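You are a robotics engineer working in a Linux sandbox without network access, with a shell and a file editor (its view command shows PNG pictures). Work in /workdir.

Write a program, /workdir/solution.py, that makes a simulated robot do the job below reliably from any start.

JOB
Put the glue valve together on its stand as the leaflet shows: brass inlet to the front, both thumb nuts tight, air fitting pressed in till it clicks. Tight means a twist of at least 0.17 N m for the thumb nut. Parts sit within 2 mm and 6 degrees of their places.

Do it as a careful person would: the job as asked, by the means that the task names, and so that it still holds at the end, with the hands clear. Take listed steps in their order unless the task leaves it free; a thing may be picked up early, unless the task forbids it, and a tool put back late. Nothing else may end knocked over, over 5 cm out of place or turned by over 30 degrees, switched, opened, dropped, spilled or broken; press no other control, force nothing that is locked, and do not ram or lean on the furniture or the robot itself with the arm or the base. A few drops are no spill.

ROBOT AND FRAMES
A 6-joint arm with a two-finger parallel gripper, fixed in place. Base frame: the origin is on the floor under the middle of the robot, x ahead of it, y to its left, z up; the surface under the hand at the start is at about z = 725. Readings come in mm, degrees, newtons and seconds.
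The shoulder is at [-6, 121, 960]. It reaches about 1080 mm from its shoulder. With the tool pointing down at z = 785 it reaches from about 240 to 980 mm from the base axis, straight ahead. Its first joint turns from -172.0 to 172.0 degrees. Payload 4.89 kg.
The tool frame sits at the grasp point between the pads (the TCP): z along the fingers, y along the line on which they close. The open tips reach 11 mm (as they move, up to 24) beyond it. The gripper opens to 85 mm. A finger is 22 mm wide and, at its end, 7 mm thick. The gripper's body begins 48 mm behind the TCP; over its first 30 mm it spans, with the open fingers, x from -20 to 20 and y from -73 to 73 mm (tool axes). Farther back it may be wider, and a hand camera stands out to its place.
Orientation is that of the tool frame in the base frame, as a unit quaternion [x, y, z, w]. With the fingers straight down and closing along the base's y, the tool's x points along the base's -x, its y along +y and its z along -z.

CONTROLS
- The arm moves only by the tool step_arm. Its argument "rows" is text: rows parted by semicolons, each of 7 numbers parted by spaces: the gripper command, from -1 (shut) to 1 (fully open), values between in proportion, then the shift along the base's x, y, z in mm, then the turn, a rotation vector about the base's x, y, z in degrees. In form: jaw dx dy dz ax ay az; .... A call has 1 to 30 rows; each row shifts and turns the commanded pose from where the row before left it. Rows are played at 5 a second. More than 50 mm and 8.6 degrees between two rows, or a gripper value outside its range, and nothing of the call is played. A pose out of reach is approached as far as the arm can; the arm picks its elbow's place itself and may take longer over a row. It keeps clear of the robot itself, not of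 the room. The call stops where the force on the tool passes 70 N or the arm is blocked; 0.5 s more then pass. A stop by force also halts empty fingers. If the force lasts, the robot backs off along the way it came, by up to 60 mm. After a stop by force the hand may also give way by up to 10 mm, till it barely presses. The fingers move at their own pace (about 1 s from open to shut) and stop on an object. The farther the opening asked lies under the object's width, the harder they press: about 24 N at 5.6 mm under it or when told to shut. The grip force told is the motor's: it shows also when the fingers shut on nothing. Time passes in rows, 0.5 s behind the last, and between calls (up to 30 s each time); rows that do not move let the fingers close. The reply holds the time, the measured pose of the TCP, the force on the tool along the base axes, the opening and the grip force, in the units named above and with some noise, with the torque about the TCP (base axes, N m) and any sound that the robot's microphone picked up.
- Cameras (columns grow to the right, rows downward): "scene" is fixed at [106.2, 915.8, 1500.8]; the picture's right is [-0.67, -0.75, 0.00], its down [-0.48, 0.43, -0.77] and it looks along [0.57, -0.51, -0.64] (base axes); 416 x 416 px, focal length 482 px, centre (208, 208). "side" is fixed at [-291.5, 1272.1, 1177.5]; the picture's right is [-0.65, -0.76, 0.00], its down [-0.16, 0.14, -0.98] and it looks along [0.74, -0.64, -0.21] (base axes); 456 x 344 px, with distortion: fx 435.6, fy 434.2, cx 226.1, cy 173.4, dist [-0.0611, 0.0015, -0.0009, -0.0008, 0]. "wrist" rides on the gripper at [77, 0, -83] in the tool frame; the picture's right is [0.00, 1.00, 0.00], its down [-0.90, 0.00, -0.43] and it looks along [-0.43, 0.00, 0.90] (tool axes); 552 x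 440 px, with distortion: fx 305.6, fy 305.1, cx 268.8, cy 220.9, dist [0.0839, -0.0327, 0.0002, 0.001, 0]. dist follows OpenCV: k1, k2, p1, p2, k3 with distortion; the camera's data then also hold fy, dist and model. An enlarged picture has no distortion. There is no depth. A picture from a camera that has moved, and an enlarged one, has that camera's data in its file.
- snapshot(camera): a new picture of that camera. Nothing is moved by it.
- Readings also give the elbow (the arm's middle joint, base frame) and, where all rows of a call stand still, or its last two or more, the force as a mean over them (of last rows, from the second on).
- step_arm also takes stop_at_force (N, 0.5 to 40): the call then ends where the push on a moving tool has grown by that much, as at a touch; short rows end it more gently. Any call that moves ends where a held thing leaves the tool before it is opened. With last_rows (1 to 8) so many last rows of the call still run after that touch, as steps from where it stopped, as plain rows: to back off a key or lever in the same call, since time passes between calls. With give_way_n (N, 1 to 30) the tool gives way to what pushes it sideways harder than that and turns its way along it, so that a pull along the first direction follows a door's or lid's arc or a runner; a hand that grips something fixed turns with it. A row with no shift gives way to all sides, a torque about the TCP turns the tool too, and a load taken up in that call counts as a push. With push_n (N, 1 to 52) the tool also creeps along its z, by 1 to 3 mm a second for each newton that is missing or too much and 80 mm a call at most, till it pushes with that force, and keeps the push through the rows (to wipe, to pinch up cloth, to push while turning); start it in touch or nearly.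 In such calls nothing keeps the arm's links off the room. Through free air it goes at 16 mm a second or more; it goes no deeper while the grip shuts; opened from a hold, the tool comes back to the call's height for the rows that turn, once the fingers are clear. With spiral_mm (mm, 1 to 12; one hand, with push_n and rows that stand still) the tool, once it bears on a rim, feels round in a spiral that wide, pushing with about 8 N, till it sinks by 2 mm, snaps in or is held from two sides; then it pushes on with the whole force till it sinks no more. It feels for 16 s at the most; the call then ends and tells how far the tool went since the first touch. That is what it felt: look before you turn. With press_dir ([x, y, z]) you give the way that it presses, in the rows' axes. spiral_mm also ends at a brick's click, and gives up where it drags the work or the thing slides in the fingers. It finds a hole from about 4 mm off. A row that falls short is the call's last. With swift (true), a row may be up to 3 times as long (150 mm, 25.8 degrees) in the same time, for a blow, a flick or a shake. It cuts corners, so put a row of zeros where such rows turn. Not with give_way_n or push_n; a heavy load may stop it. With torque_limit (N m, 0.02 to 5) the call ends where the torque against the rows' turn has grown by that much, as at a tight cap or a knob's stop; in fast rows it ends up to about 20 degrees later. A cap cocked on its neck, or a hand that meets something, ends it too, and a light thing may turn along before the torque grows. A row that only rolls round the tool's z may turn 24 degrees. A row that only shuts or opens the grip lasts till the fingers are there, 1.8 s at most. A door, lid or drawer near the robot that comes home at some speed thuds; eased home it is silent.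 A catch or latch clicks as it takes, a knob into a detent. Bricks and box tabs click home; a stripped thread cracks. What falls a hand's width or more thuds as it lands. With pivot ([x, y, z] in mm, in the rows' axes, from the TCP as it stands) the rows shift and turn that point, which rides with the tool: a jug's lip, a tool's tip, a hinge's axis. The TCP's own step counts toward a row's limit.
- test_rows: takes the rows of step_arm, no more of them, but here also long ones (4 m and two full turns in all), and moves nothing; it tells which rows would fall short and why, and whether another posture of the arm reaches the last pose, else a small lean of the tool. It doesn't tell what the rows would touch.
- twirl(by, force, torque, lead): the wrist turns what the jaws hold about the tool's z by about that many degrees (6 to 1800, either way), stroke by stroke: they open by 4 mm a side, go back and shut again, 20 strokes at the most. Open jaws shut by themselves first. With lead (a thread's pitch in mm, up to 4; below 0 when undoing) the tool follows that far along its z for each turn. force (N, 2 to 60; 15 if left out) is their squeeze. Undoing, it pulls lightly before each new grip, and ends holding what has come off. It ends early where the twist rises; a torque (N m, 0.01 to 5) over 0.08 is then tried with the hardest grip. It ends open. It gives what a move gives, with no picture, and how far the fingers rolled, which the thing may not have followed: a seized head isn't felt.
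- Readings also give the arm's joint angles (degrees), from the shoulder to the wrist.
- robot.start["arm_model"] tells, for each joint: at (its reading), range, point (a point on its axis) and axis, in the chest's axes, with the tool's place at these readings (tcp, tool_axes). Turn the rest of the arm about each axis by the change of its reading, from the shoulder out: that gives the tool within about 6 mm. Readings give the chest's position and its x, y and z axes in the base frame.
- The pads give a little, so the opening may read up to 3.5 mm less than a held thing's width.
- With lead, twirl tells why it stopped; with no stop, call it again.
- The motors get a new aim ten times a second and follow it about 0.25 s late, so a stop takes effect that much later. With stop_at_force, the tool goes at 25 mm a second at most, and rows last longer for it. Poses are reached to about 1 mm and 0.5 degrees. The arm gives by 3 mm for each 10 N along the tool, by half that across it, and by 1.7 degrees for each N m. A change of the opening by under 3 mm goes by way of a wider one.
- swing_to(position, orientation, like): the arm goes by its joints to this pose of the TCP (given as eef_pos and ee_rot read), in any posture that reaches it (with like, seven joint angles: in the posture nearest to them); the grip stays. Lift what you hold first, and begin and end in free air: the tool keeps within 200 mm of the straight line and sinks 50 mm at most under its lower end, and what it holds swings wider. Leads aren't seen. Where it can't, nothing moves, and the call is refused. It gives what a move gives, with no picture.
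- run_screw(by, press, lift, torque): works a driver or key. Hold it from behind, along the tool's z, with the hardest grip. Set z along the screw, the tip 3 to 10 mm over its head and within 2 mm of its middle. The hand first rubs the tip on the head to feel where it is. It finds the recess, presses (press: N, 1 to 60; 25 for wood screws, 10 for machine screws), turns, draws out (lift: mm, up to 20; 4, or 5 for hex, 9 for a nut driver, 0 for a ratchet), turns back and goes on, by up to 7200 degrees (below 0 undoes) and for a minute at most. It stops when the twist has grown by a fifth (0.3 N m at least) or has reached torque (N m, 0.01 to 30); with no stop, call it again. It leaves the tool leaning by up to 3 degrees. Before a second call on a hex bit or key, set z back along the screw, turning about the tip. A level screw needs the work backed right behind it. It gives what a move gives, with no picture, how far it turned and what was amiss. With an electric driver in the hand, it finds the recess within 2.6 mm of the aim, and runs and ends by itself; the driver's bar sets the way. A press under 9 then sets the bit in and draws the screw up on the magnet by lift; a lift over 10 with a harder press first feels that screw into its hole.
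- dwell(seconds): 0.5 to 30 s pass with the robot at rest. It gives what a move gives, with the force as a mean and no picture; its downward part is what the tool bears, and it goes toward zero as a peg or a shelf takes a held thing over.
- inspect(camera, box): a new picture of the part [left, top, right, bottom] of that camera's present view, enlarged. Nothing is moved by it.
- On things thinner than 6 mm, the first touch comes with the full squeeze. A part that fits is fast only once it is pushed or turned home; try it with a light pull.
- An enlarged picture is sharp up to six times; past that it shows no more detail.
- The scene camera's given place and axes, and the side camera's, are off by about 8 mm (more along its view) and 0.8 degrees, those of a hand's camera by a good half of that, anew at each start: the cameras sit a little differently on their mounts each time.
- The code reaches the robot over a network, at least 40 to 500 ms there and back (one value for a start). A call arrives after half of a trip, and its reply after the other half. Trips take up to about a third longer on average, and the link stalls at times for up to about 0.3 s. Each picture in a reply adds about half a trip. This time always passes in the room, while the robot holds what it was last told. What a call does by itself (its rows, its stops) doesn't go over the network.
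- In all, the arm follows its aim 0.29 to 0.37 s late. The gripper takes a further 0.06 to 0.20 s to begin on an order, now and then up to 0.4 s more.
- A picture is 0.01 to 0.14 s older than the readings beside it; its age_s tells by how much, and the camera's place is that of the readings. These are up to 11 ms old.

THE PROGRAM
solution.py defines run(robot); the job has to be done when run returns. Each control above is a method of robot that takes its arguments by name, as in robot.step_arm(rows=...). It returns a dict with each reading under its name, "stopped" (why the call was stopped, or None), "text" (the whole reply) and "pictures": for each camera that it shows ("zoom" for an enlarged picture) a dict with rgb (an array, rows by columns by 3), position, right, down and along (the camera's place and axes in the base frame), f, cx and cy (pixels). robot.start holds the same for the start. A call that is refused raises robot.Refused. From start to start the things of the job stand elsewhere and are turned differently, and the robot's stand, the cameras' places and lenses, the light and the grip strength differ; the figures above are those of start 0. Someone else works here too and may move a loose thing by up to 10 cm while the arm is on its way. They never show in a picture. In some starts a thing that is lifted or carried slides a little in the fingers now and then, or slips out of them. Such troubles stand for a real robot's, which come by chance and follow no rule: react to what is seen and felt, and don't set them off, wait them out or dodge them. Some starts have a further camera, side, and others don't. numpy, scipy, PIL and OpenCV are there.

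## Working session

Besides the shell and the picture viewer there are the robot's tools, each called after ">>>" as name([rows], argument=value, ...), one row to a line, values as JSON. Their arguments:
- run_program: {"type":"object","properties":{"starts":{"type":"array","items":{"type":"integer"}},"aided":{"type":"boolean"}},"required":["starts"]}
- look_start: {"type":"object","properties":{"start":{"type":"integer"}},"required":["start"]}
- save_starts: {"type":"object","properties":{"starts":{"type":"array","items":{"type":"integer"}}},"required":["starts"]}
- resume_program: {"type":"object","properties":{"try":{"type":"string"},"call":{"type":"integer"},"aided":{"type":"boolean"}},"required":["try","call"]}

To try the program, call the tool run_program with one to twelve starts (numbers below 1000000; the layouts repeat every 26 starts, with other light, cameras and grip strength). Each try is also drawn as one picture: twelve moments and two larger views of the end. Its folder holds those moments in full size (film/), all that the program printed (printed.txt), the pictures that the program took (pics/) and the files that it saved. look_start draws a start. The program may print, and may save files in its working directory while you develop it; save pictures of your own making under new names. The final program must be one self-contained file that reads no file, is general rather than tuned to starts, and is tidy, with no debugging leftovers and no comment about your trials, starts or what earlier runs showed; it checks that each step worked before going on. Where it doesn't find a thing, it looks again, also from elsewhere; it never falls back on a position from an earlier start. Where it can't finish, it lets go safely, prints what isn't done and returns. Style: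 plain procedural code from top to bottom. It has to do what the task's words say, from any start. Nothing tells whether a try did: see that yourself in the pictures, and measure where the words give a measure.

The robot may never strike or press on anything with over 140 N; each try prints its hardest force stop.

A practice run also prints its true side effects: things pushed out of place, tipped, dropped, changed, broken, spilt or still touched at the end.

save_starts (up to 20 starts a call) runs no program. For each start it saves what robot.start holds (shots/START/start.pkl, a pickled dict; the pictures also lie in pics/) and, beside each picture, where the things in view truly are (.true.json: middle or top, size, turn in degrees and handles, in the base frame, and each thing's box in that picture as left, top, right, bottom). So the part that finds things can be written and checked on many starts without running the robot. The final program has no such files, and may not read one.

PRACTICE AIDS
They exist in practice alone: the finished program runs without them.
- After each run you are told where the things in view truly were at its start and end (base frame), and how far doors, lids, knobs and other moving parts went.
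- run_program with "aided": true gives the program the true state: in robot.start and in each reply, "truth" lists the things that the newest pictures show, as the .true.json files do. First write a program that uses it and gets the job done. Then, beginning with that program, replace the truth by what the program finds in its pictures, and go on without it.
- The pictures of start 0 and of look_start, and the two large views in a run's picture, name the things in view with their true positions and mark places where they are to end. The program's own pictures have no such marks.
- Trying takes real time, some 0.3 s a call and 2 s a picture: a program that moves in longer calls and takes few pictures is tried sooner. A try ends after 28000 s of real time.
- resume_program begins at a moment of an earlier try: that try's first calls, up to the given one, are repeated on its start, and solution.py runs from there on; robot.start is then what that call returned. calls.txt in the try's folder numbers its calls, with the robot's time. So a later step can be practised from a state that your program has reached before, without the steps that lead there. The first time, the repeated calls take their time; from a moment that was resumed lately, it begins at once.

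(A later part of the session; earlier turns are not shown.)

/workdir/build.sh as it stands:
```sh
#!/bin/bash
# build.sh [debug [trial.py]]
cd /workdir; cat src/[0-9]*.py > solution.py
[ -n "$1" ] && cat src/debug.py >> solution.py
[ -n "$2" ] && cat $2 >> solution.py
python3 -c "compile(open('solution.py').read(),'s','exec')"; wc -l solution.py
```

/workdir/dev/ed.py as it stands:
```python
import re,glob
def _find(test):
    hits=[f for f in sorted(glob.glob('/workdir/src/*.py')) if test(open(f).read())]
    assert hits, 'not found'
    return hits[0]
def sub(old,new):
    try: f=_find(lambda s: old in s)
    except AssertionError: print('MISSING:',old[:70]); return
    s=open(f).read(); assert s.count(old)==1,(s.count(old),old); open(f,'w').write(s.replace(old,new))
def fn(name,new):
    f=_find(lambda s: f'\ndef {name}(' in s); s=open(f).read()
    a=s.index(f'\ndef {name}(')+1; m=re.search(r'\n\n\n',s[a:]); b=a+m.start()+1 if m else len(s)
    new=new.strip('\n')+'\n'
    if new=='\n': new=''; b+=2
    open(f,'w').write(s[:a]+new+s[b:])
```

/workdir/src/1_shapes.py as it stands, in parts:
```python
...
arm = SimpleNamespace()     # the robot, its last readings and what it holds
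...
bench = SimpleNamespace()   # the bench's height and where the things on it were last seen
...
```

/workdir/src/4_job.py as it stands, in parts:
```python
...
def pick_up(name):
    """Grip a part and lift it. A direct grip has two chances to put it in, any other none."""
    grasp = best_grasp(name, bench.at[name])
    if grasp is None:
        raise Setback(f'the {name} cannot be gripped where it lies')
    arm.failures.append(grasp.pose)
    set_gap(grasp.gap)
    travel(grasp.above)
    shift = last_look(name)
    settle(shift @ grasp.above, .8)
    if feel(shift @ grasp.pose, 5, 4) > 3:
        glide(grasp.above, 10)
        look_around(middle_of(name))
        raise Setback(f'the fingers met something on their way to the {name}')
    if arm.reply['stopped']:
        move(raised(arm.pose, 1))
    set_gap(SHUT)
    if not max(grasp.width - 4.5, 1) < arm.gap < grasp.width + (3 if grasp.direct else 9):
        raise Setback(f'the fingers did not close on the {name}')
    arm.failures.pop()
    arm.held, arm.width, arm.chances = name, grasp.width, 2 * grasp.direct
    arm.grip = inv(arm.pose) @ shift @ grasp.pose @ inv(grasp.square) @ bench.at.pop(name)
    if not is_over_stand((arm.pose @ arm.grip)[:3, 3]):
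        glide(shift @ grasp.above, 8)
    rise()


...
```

```bash
cd /workdir && for r in runs/038_*; do echo "$r: $(tail -1 $r/log.txt) calls $(wc -l < $r/calls.txt) | leant $(grep -c -i 'lean' $r/log.txt) pop $(grep -c 'pop' $r/log.txt) thud $(grep -c -i thud $r/log.txt) crack $(grep -c -i crack $r/log.txt)"; done; grep -h '^!!' runs/038_*/log.txt | sed 's/#.*//' | sort | uniq -c; ls runs/038_start100 | grep -v '^o[0-9]\|state' 
```

```text
runs/038_start100: end cpu 140.390522965 calls 631 | leant 0 pop 0 thud 1 crack 0
runs/038_start101: end cpu 52.433580635 calls 453 | leant 0 pop 0 thud 0 crack 0
runs/038_start102: end cpu 57.306213195 calls 527 | leant 0 pop 0 thud 0 crack 0
runs/038_start103: end cpu 53.920845165 calls 449 | leant 0 pop 0 thud 0 crack 0
runs/038_start104: end cpu 50.501706616 calls 453 | leant 0 pop 0 thud 0 crack 0
runs/038_start105: end cpu 61.62303643 calls 537 | leant 0 pop 0 thud 0 crack 0
runs/038_start106: end cpu 52.711176382 calls 420 | leant 0 pop 0 thud 0 crack 0
runs/038_start107: end cpu 51.380658289 calls 464 | leant 0 pop 0 thud 0 crack 0
runs/038_start108: end cpu 58.632348877 calls 508 | leant 0 pop 0 thud 0 crack 0
runs/038_start109: end cpu 54.61805488 calls 496 | leant 0 pop 0 thud 0 crack 0
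runs/038_start110: end cpu 45.52813006 calls 429 | leant 0 pop 0 thud 0 crack 0
runs/038_start111: end cpu 59.251624768 calls 521 | leant 0 pop 0 thud 1 crack 0
      1 !! last_look: the first thumb nut has moved 
      1 !! last_look: the second thumb nut has moved 
      1 !! lay_down: the gland plate left the fingers 
      3 !! pick_up: the air cylinder left the fingers 
      1 !! pick_up: the gland plate left the fingers 
      1 !! pick_up: the piston needle left the fingers 
      1 !! pick_up: the second thumb nut left the fingers 
      2 !! put_nut: the first thumb nut left the fingers 
      1 !! put_nut: the second thumb nut left the fingers 
      2 !! put_plate: the air cylinder left the fingers 
     10 !! put_plate: the glue chamber cannot be put in with this grip 
      2 !! put_plate: the glue chamber left the fingers 
      1 !! put_plate: the seat plate left the fingers 
calls.txt
film
film.png
log.txt
pics
printed.txt
sight241.pkl
sight322.pkl
sight523.pkl
sight543.pkl
sight80.pkl
solution.py
tumble250.pkl
tumble259.pkl
tumble268.pkl
tumble277.pkl
```

```bash
cd /workdir && grep -n -B22 -A6 'cannot be put in' runs/038_start102/log.txt | cut -c1-220 | head -70
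```

```text
145-  is_in_place (seat plate) = True
146-> advance (glue chamber) #138 cpu34
147-      #139 step_ 14x d[ -1.5 180.7 -70.4]  -> [794.7, 459.3, 846.8] F[0.2, 0.5, 1.0] T[0.0, 0.01, 0.03] gap85.1 g0.1  
148-      #140 step_ 1x d[0. 0. 0.]  -> [794.8, 459.2, 847.0] F[-0.1, 0.3, 0.5] T[0.02, 0.04, -0.03] gap85.1 g0.0  mean force: [-0.36, 0.04, 0.19]
149-    refine o9 #141 glue chamber 1 (0.91,[798.6 408.7 725.1 | z41.3 x0.0 y-0.0]) moved 0.3
150-      #142 step_ 5x d[ -2.4 -48.7  14.1]  -> [792.4, 411.7, 862.2] F[-0.6, -0.2, -1.7] T[-0.04, -0.03, 0.02] gap85.1 g0.1  
151-      #143 step_ 1x d[0. 0. 0.]  -> [792.4, 411.8, 862.1] F[-0.5, 0.7, 0.6] T[-0.01, 0.0, 0.02] gap85.1 g0.0  mean force: [-0.1, 0.02, -0.05]
152-    refine o10 #144 glue chamber 2 (0.89,[798.7 408.6 725.1 | z41.3 x0.0 y-0.0]) moved 0.4
153-  measure (glue chamber) = True
154-> pick_up (glue chamber) #144 cpu35
155-  best_grasp (glue chamber) = grasp[812.5 392.8 755.3 | z-48.7 x0.0 y-180.0] w34.0 gap50.0 direct=True cost10 spare76
156-      #145 step_ 2x d[0. 0. 0.]  -> [792.4, 411.8, 862.1] F[-0.7, 1.3, 0.1] T[0.02, 0.03, 0.01] gap50.4 g0.0  mean force: [0.03, -0.04, -0.06]
157-      #146 step_ 21x d[ 20.1 -19.  -47. ]  -> [812.7, 392.3, 813.0] F[-0.4, -0.3, 0.5] T[-0.02, -0.02, -0.01] gap50.4 g0.1  
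158-      #147 step_ 2x d[ -0.2   0.5 -12.7]  -> [811.3, 392.3, 800.6] F[-0.4, -0.5, -0.5] T[0.03, 0.01, 0.03] gap50.4 g0.0  
159-      #148 step_ 1x d[0. 0. 0.]  -> [811.3, 392.3, 800.6] F[0.2, 0.0, 0.7] T[0.0, 0.01, 0.01] gap50.4 g0.1  mean force: [-0.2, -0.09, 0.21]
160-    refine o11 #149 glue chamber 1 (0.90,[798.5 409.0 725.1 | z41.3 x0.0 y-0.0]) moved 0.5
161-  last_look (glue chamber) = [-0.2 0.5 0.0 | z-0.0 x0.0 y0.0]
162-      #150 step_ 2x d[ 1.   1.  -0.3]  -> [812.1, 393.8, 799.8] F[0.3, 0.6, 1.0] T[0.0, 0.02, -0.02] gap50.1 g0.0  
163-      #151 step_ 12x d[  0.2  -0.5 -44.5] {'stop_at_force': 5} -> [814.1, 393.7, 756.1] F[0.2, -0.9, -0.5] T[-0.01, 0.03, 0.0] gap50.7 g0.0  
164-      #152 step_ 2x d[0. 0. 0.]  -> [814.0, 393.6, 756.2] F[0.0, 0.2, 0.1] T[-0.08, -0.02, 0.02] gap33.8 g36.0  mean force: [-0.31, -0.38, 0.19]
165-      #153 step_ 7x d[-1.7 -0.3 44.1]  -> [811.2, 392.9, 801.0] F[-0.3, 0.0, -2.1] T[-0.08, -0.01, 0.0] gap33.8 g36.1  
166-> put_plate (glue chamber) #153 cpu35
167:!! put_plate: the glue chamber cannot be put in with this grip #153
168-> advance (glue chamber) #153 cpu35
169-> put_plate (glue chamber) #153 cpu35
170:!! put_plate: the glue chamber cannot be put in with this grip #153
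171-> advance (glue chamber) #153 cpu35
172-> lay_down () #153 cpu35
173-      #154 step_ 3x d[-7.6  1.  -6.8]  -> [803.8, 394.0, 794.1] F[0.1, -0.2, -0.2] T[0.02, -0.01, -0.04] gap33.8 g36.2  
174-      #155 step_ 6x d[-85.8   4.9   0.1]  -> [718.7, 399.3, 792.2] F[0.1, 0.4, -1.5] T[-0.03, -0.03, -0.01] gap33.8 g35.9  
175-      #156 step_ 1x d[0. 0. 0.]  -> [718.8, 399.3, 792.3] F[-0.1, 0.0, -1.7] T[-0.02, 0.02, -0.01] gap33.8 g36.3  mean force: [-0.04, -0.05, -1.53]
176-  in hand o12 [21.6 -0.2 30.5 | z-90.3 x0.3 y179.8] was [21.7 -1.3 31.2 | z-90.0 x0.3 y179.8] 0.91
--
181-      #162 step_ 5x d[ 0.  0. 45.]  -> [715.6, 398.9, 800.1] F[-0.8, 0.8, 0.0] T[0.03, 0.01, -0.02] gap45.6 g0.0  
182-> advance (glue chamber) #162 cpu36
183-      #163 step_ 2x d[0. 0. 0.]  -> [716.5, 399.3, 800.2] F[-0.4, 0.2, 0.3] T[0.02, 0.03, 0.01] gap85.4 g0.0  mean force: [-0.02, 0.07, -0.17]
184-      #164 step_ 3x d[ 12.8 -35.9  46.9]  -> [727.7, 364.3, 846.8] F[0.5, 0.3, 0.6] T[-0.06, 0.02, -0.02] gap85.4 g0.0  
185-      #165 step_ 1x d[0. 0. 0.]  -> [727.8, 363.9, 846.5] F[0.3, 0.2, -0.2] T[0.04, -0.02, -0.02] gap85.4 g0.1  mean force: [0.26, 0.19, -0.24]
186-    refine o13 #166 glue chamber 1 (0.92,[704.8 417.6 725.1 | z30.0 x-0.0 y-0.0]) moved 0.6
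187-      #167 step_ 5x d[-27.   42.4  14.6]  -> [701.4, 406.6, 862.4] F[0.6, 0.3, -0.4] T[0.02, -0.02, 0.01] gap85.4 g0.2  
188-      #168 step_ 1x d[0. 0. 0.]  -> [701.5, 406.5, 862.5] F[0.3, -0.9, 0.0] T[0.02, 0.02, -0.02] gap85.4 g0.1  mean force: [-0.04, -0.08, -0.02]
189-    refine o14 #169 glue chamber 2 (0.90,[704.7 417.8 725.1 | z30.1 x-0.0 y0.0]) moved 0.7
190-  measure (glue chamber) = True
191-> pick_up (glue chamber) #169 cpu37
192-  best_grasp (glue chamber) = grasp[715.2 399.6 755.3 | z-59.9 x-0.0 y180.0] w34.0 gap50.0 direct=True cost10 spare158
193-      #170 step_ 2x d[0. 0. 0.]  -> [701.5, 406.5, 862.5] F[0.4, 0.5, 0.2] T[0.02, 0.01, -0.02] gap50.5 g0.1  mean force: [-0.32, 0.16, -0.12]
194-      #171 step_ 3x d[ 13.7  -6.9 -62.2]  -> [714.5, 397.6, 800.8] F[0.5, 0.1, 0.8] T[0.0, 0.02, -0.01] gap50.5 g0.0  
195-      #172 step_ 1x d[0. 0. 0.]  -> [714.3, 397.8, 800.9] F[-0.1, -0.4, -0.1] T[-0.01, 0.02, -0.03] gap50.5 g0.0  mean force: [-0.18, -0.29, 0.23]
196-    refine o15 #173 glue chamber 1 (0.90,[704.7 417.7 725.1 | z30.0 x-0.0 y-0.0]) moved 0.1
197-  last_look (glue chamber) = [0.1 -0.1 0.0 | z-0.0 x0.0 y0.0]
198-      #174 step_ 2x d[ 1.   1.7 -0.6]  -> [715.8, 399.5, 799.7] F[0.1, -0.4, 0.1] T[-0.03, 0.04, 0.02] gap50.5 g0.2  
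199-      #175 step_ 12x d[ -0.5   0.  -44.4] {'stop_at_force': 5} -> [717.1, 401.3, 755.1] F[-0.5, 0.0, -0.1] T[0.05, 0.01, 0.03] gap50.5 g0.1  
200-      #176 step_ 2x d[0. 0. 0.]  -> [716.6, 401.3, 755.5] F[0.5, -0.1, 1.5] T[-0.03, -0.02, -0.01] gap33.9 g35.7  mean force: [0.27, 0.28, 0.88]
201-      #177 step_ 7x d[-1.3 -1.8 44.8]  -> [715.0, 399.9, 799.9] F[0.2, 0.4, -1.1] T[-0.03, -0.01, 0.01] gap33.9 g35.9  
202-> put_plate (glue chamber) #177 cpu37
203:!! put_plate: the glue chamber cannot be put in with this grip #177
204-> advance (glue chamber) #177 cpu37
205-> put_plate (glue chamber) #177 cpu37
206:!! put_plate: the glue chamber cannot be put in with this grip #177
207-> advance (glue chamber) #177 cpu37
208-> lay_down () #177 cpu37
209-      #178 step_ 2x d[ 1.2  0.4 -6.4]  -> [717.5, 399.9, 794.1] F[0.2, -0.4, -1.3] T[-0.02, 0.0, -0.01] gap33.9 g35.5  
210-      #179 step_ 2x d[ 0.2  0.8 -0.6]  -> [717.3, 400.8, 793.6] F[0.2, 0.0, -0.9] T[-0.03, -0.04, 0.01] gap33.9 g35.8  
211-      #180 step_ 1x d[0. 0. 0.]  -> [717.3, 400.7, 793.6] F[0.6, -0.1, -1.2] T[-0.04, -0.04, -0.05] gap33.9 g35.8  mean force: [0.02, 0.06, -1.11]
212-  in hand o16 [20.4 -0.3 29.5 | z-90.3 x-0.2 y-179.8] was [20.3 -2.2 30.3 | z-89.9 x-0.3 y-179.6] 0.91
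--
216-      #185 step_ 2x d[0. 0. 0.]  -> [715.6, 398.8, 755.4] F[0.5, 0.3, 0.6] T[0.01, 0.01, -0.01] gap47.0 g0.1  mean force: [-0.05, -0.01, 0.13]
217-      #186 step_ 5x d[ 0.  0. 45.]  -> [715.1, 399.2, 800.2] F[-0.8, 0.5, -0.1] T[0.02, -0.03, -0.03] gap47.0 g0.1  
218-> advance (glue chamber) #186 cpu38
219-      #187 step_ 2x d[0. 0. 0.]  -> [715.1, 399.2, 800.2] F[-0.3, -1.0, 0.3] T[-0.02, -0.02, 0.04] gap85.3 g0.2  mean force: [0.03, 0.24, -0.11]
```

```bash
cd /workdir && cat > /tmp/e.py <<'EOF'
exec(open('/workdir/dev/ed.py').read())
sub("""    arm.grip = inv(arm.pose) @ shift @ grasp.pose @ inv(grasp.square) @ bench.at.pop(name)
""","""    miss = inv(arm.pose) @ shift @ grasp.pose
    miss[1, 3] = 0  # the fingers centre what they close on
    arm.grip = miss @ inv(grasp.square) @ bench.at.pop(name)
""")
EOF
python3 /tmp/e.py; ./build.sh; awk 'length > 110 {print FILENAME":"FNR": "$0}' src/[0-9]*.py
```

```text
1527 solution.py
src/1_shapes.py:220:     pitches = {NEEDLE: (90, 180), STAND: (0,), HOLDER: (0,)}.get(name, (0, 90) if name in PLATES else (0, 90, 180))
src/3_arm.py:37:     bend = np.arccos(np.clip((arm.fore ** 2 + stretch ** 2 - arm.upper ** 2) / (2 * arm.fore * stretch), -1, 1))
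src/3_arm.py:40:                       (knee, forearm_end - 5 * side), (forearm_end + 15 * side, (forearm_end + elbow) / 2 + 15 * side)])
src/3_arm.py:150:         bench.expected[name] = apply(arm.pose @ arm.grip, SHAPES[name].middle) + unit(back) * min(norm(back), 2 * step)
src/3_arm.py:356:     arcs = ((680, (25, 0, -25)), (430, (-40, -4, 32)), (560, (38, 10, -18, -46)), (780, (-40, -22, -4, 14, 32)))
src/3_arm.py:384:             score, pose = refine([picture], form, search(picture, form, turns, 22, 1.2)[1], (9, 9, 9, 1, 1, 3))
src/3_arm.py:462:         if score < level_score + .04 or abs(apply(pose, form.hull) - apply(level, form.hull))[:, 2].max() < 3.5:
src/4_job.py:61:                 height = max(lowest + abs(slant), half[2] - (17 if solid.round and not standing else 13)) + less
src/4_job.py:70:                     direct = lean(way_in) < 1 and width < 40 and abs(shift) < (1 if standing else 25) and not skew
src/4_job.py:75:                                              square=tips @ hand, direct=direct, cost=cost + 50 * (not direct)))
src/4_job.py:83:     ways = [(0, frame(roll=180))] * (name in PLATES) + list(enumerate(ways_to_lie(name)))[:1 if name == NEEDLE else 3]
src/4_job.py:426:     put = put_plate if name in PLATES else put_nut if name in NUTS else put_needle if name == NEEDLE else put_fitting
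```

```bash
cd /workdir && awk 'length > 100 {print FILENAME":"FNR": "$0}' src/[0-9]*.py | cut -c5- 
```

```text
1_shapes.py:179:             [(0, 0, 16, 3.4), (0, 0, 16, 12.5), (0, 0, 5, 12.5), (0, 0, 0, 7), (0, 0, 0, 3.4)], 1.5, 0)
1_shapes.py:187:                   [(0, 0, 36, 8.2), (0, 0, 42.7, 9.55), (0, 0, 45.4, 9.55), (0, 0, 53, 7.8)], 1.2, 0),
1_shapes.py:196:     STAND: shape([box((-44, 48.8), (-59, 59), (0, 5.3), 'grey'), box((-16.9, 16.9), (-37, 37), (24, 35.3)),
1_shapes.py:198:                   *[cylinder(2.9, (35.3, ROD_TOP - 1), None, frame((0, y, 0))) for y in (-ROD_Y, ROD_Y)],
1_shapes.py:212:     """A pose shifted so that the thing's middle is over a spot and its lowest point level with it."""
1_shapes.py:220:     pitches = {NEEDLE: (90, 180), STAND: (0,), HOLDER: (0,)}.get(name, (0, 90) if name in PLATES else (0, 90, 180))
2_vision.py:91:                 edges.append(moved_edges(solid.pose, line(rim - length, rim + length, form.spacing)))
2_vision.py:119:         column, row = np.minimum(np.rint((points - low) / cell), (columns - 1, rows - 1)).astype(int).T
2_vision.py:184:             step = -np.linalg.solve(pull @ slopes.T + np.diag(stiffness), pull @ miss + stiffness * change)
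2_vision.py:195:             if colours(sample(picture.rgb, project(picture, points)[None]))[solid.colour].mean() < .35:
2_vision.py:225:         corners = unproject(picture, list(product((left, left + width), (top, top + height))), bench.z + 10)
2_vision.py:227:         pixel_area = norm(np.cross(corners[3] - corners[0], corners[2] - corners[1])) / 2 / width / height
3_arm.py:17:     arm.upper, arm.fore = (norm(np.cross(points[b] - points[a], axes[1])) for a, b in ((1, 3), (3, 4)))
3_arm.py:37:     bend = np.arccos(np.clip((arm.fore ** 2 + stretch ** 2 - arm.upper ** 2) / (2 * arm.fore * stretch), -1, 1))
3_arm.py:40:                       (knee, forearm_end - 5 * side), (forearm_end + 15 * side, (forearm_end + elbow) / 2 + 15 * side)])
3_arm.py:120:     return [nudge(stop[:6]) @ frame(yaw=stop[6], pitch=180) for stop in np.linspace(*ends, count + 1)]
3_arm.py:150:         bench.expected[name] = apply(arm.pose @ arm.grip, SHAPES[name].middle) + unit(back) * min(norm(back), 2 * step)
3_arm.py:196:             corners.append(raised(frame(pull * inward) @ pose, max(bench.z + height - pose[2, 3], 0)))
3_arm.py:218:         if all(map(is_free, corners)) and all(is_free(pose) for leg in legs for pose in way(*leg, 18)[1:]):
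3_arm.py:240:     zoom = arm.robot.inspect(camera='wrist', box=[int(edge) for edge in (*low, *high)])['pictures']['zoom']
3_arm.py:263:             cost = lean(sight) + extra / 7 + abs(stance.yaw - posture(arm.pose).yaw) / 15 + abs(yaw) / 30
3_arm.py:295:         rows, columns = np.nonzero(large & (cv2.dilate(on_bench.astype(np.uint8), np.ones((3, 3))) > 0))
3_arm.py:302:         filled = np.histogram2d(depth, along, (np.arange(60, 330, 3), np.arange(-400, 401, 10)))[0] > 0
3_arm.py:304:         lengths = cv2.GaussianBlur(cv2.blur(filled, (43, 1), borderType=cv2.BORDER_CONSTANT), (3, 3), 0)
3_arm.py:307:             best = share, frame((*stand, bench.z), yaw) @ frame((63 + 3 * band, 10 * column - 395, 0))
3_arm.py:327:     found = [sighting for picture in pictures for sighting in sightings(explained(picture, names), kinds)]
3_arm.py:329:     for score, kind, pose in sorted(found, key=lambda seen: -seen[0] - (seen[1] in (CHAMBER, STAND)) / 2):
3_arm.py:331:         vacant = [name for name in (NUTS if kind in NUTS else [kind]) if name in names and name not in taken]
3_arm.py:334:             name = min(vacant, key=lambda name: norm(middle_of(name) - spot) if name in bench.at else 30)
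3_arm.py:356:     arcs = ((680, (25, 0, -25)), (430, (-40, -4, 32)), (560, (38, 10, -18, -46)), (780, (-40, -22, -4, 14, 32)))
3_arm.py:357:     return [picture for radius, bearings in arcs for picture in overhead(radius, middle + np.array(bearings))]
3_arm.py:375:     views = ((330, 0, 0, 14), (200, 0, 35, 14), (230, -55, 25, 14), (200, -90, 0, 18), (250, -140, -20, 10),
3_arm.py:384:             score, pose = refine([picture], form, search(picture, form, turns, 22, 1.2)[1], (9, 9, 9, 1, 1, 3))
3_arm.py:426:         votes = [sum(right_colour(picture, SHAPES[FITTING], end) for picture in pictures) for end in ends]
3_arm.py:462:         if score < level_score + .04 or abs(apply(pose, form.hull) - apply(level, form.hull))[:, 2].max() < 3.5:
3_arm.py:502:     """The poses of a part, turned any way, that best match the edges no known thing accounts for."""
3_arm.py:504:     sides = [frame(pitch=pitch) @ frame(yaw=yaw) for pitch in range(0, 91 if form.repeats else 181, 15)
3_arm.py:528:             stretch = np.linalg.lstsq(np.c_[sight, -cross_sight], second.eye - first.eye, rcond=None)[0][0]
3_arm.py:529:             score, pose = refine(pictures, form, frame((stretch - 1) * sight) @ pose, ANYHOW, reaches=WIDE)
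3_arm.py:550:     spots = [np.r_[spot[:2], bench.z + 20], *apply(bench.at[STAND], [(0, 0, z) for z in (20, 115, 70)]),
3_arm.py:551:              *(middle_of(other) + (0, 0, 15) for other in set(bench.at) - {STAND, LEAFLET, *bench.done})]
4_job.py:23:     """Tilts of the hand, each with where along a side of this length the pad's lowest corner goes."""
4_job.py:57:             slews = (0,) if standing else (0, -15, 15, -30, 30) if rolling else (0, -11, 11, -22, 22)
4_job.py:61:                 height = max(lowest + abs(slant), half[2] - (17 if solid.round and not standing else 13)) + less
4_job.py:70:                     direct = lean(way_in) < 1 and width < 40 and abs(shift) < (1 if standing else 25) and not skew
4_job.py:71:                 cost = abs(tilt) / 4 + abs(roll) / 2 + 2 * abs(skew) + abs(shift) / 2 + 3 * less + awkwardness
4_job.py:73:                             if norm((failed - tool)[:, 3]) < 15 and norm(turn_between(failed, tool)) < 20)
4_job.py:75:                                              square=tips @ hand, direct=direct, cost=cost + 50 * (not direct)))
4_job.py:80:     """The readiest way in which a part can be laid down with a grip, and its quarter turns from ready."""
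4_job.py:83:     ways = [(0, frame(roll=180))] * (name in PLATES) + list(enumerate(ways_to_lie(name)))[:1 if name == NEEDLE else 3]
4_job.py:138:         room_shut = clearance(grasp.pose, grasp.width, [name]) if pads_bear(name, grip, grasp.width) else 0
4_job.py:227:         return norm(last - first, axis=-1) * (1 + np.clip(form.radius + 15 - rooms, 0, 25).mean(0) / 5)
4_job.py:264:             if posture(high).spare > 15 and all(clearance(tool, arm.width + 8) > 20 for tool in (low, high)):
4_job.py:271:     rests = list(islice(possible_rests(name, arm.pose @ arm.grip if tipped is None else tipped), 20))
4_job.py:301:     turns = about_middle(name, pose, [arm.pose[:3, 1] * angle for angle in (0, -6, 6, -14, 14, -24, 24)])
4_job.py:303:     scores, poses = zip(*(refine([picture], form, start, (5, 1, 5, .5, 5, .5), arm.pose) for start in starts))
4_job.py:317:     over = raised(place, ROD_TOP + (22 if name == FITTING else 14) - PLACES[name][2]) @ inv(arm.grip)
4_job.py:329:     """Lower the held part to within slack of a goal; where it catches, feel round for the way in."""
4_job.py:370:         stopped = take_readings(arm.robot.twirl(by=1800, force=15, torque=TIGHT + .015, lead=1))['stopped']
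4_job.py:426:     put = put_plate if name in PLATES else put_nut if name in NUTS else put_needle if name == NEEDLE else put_fitting
```

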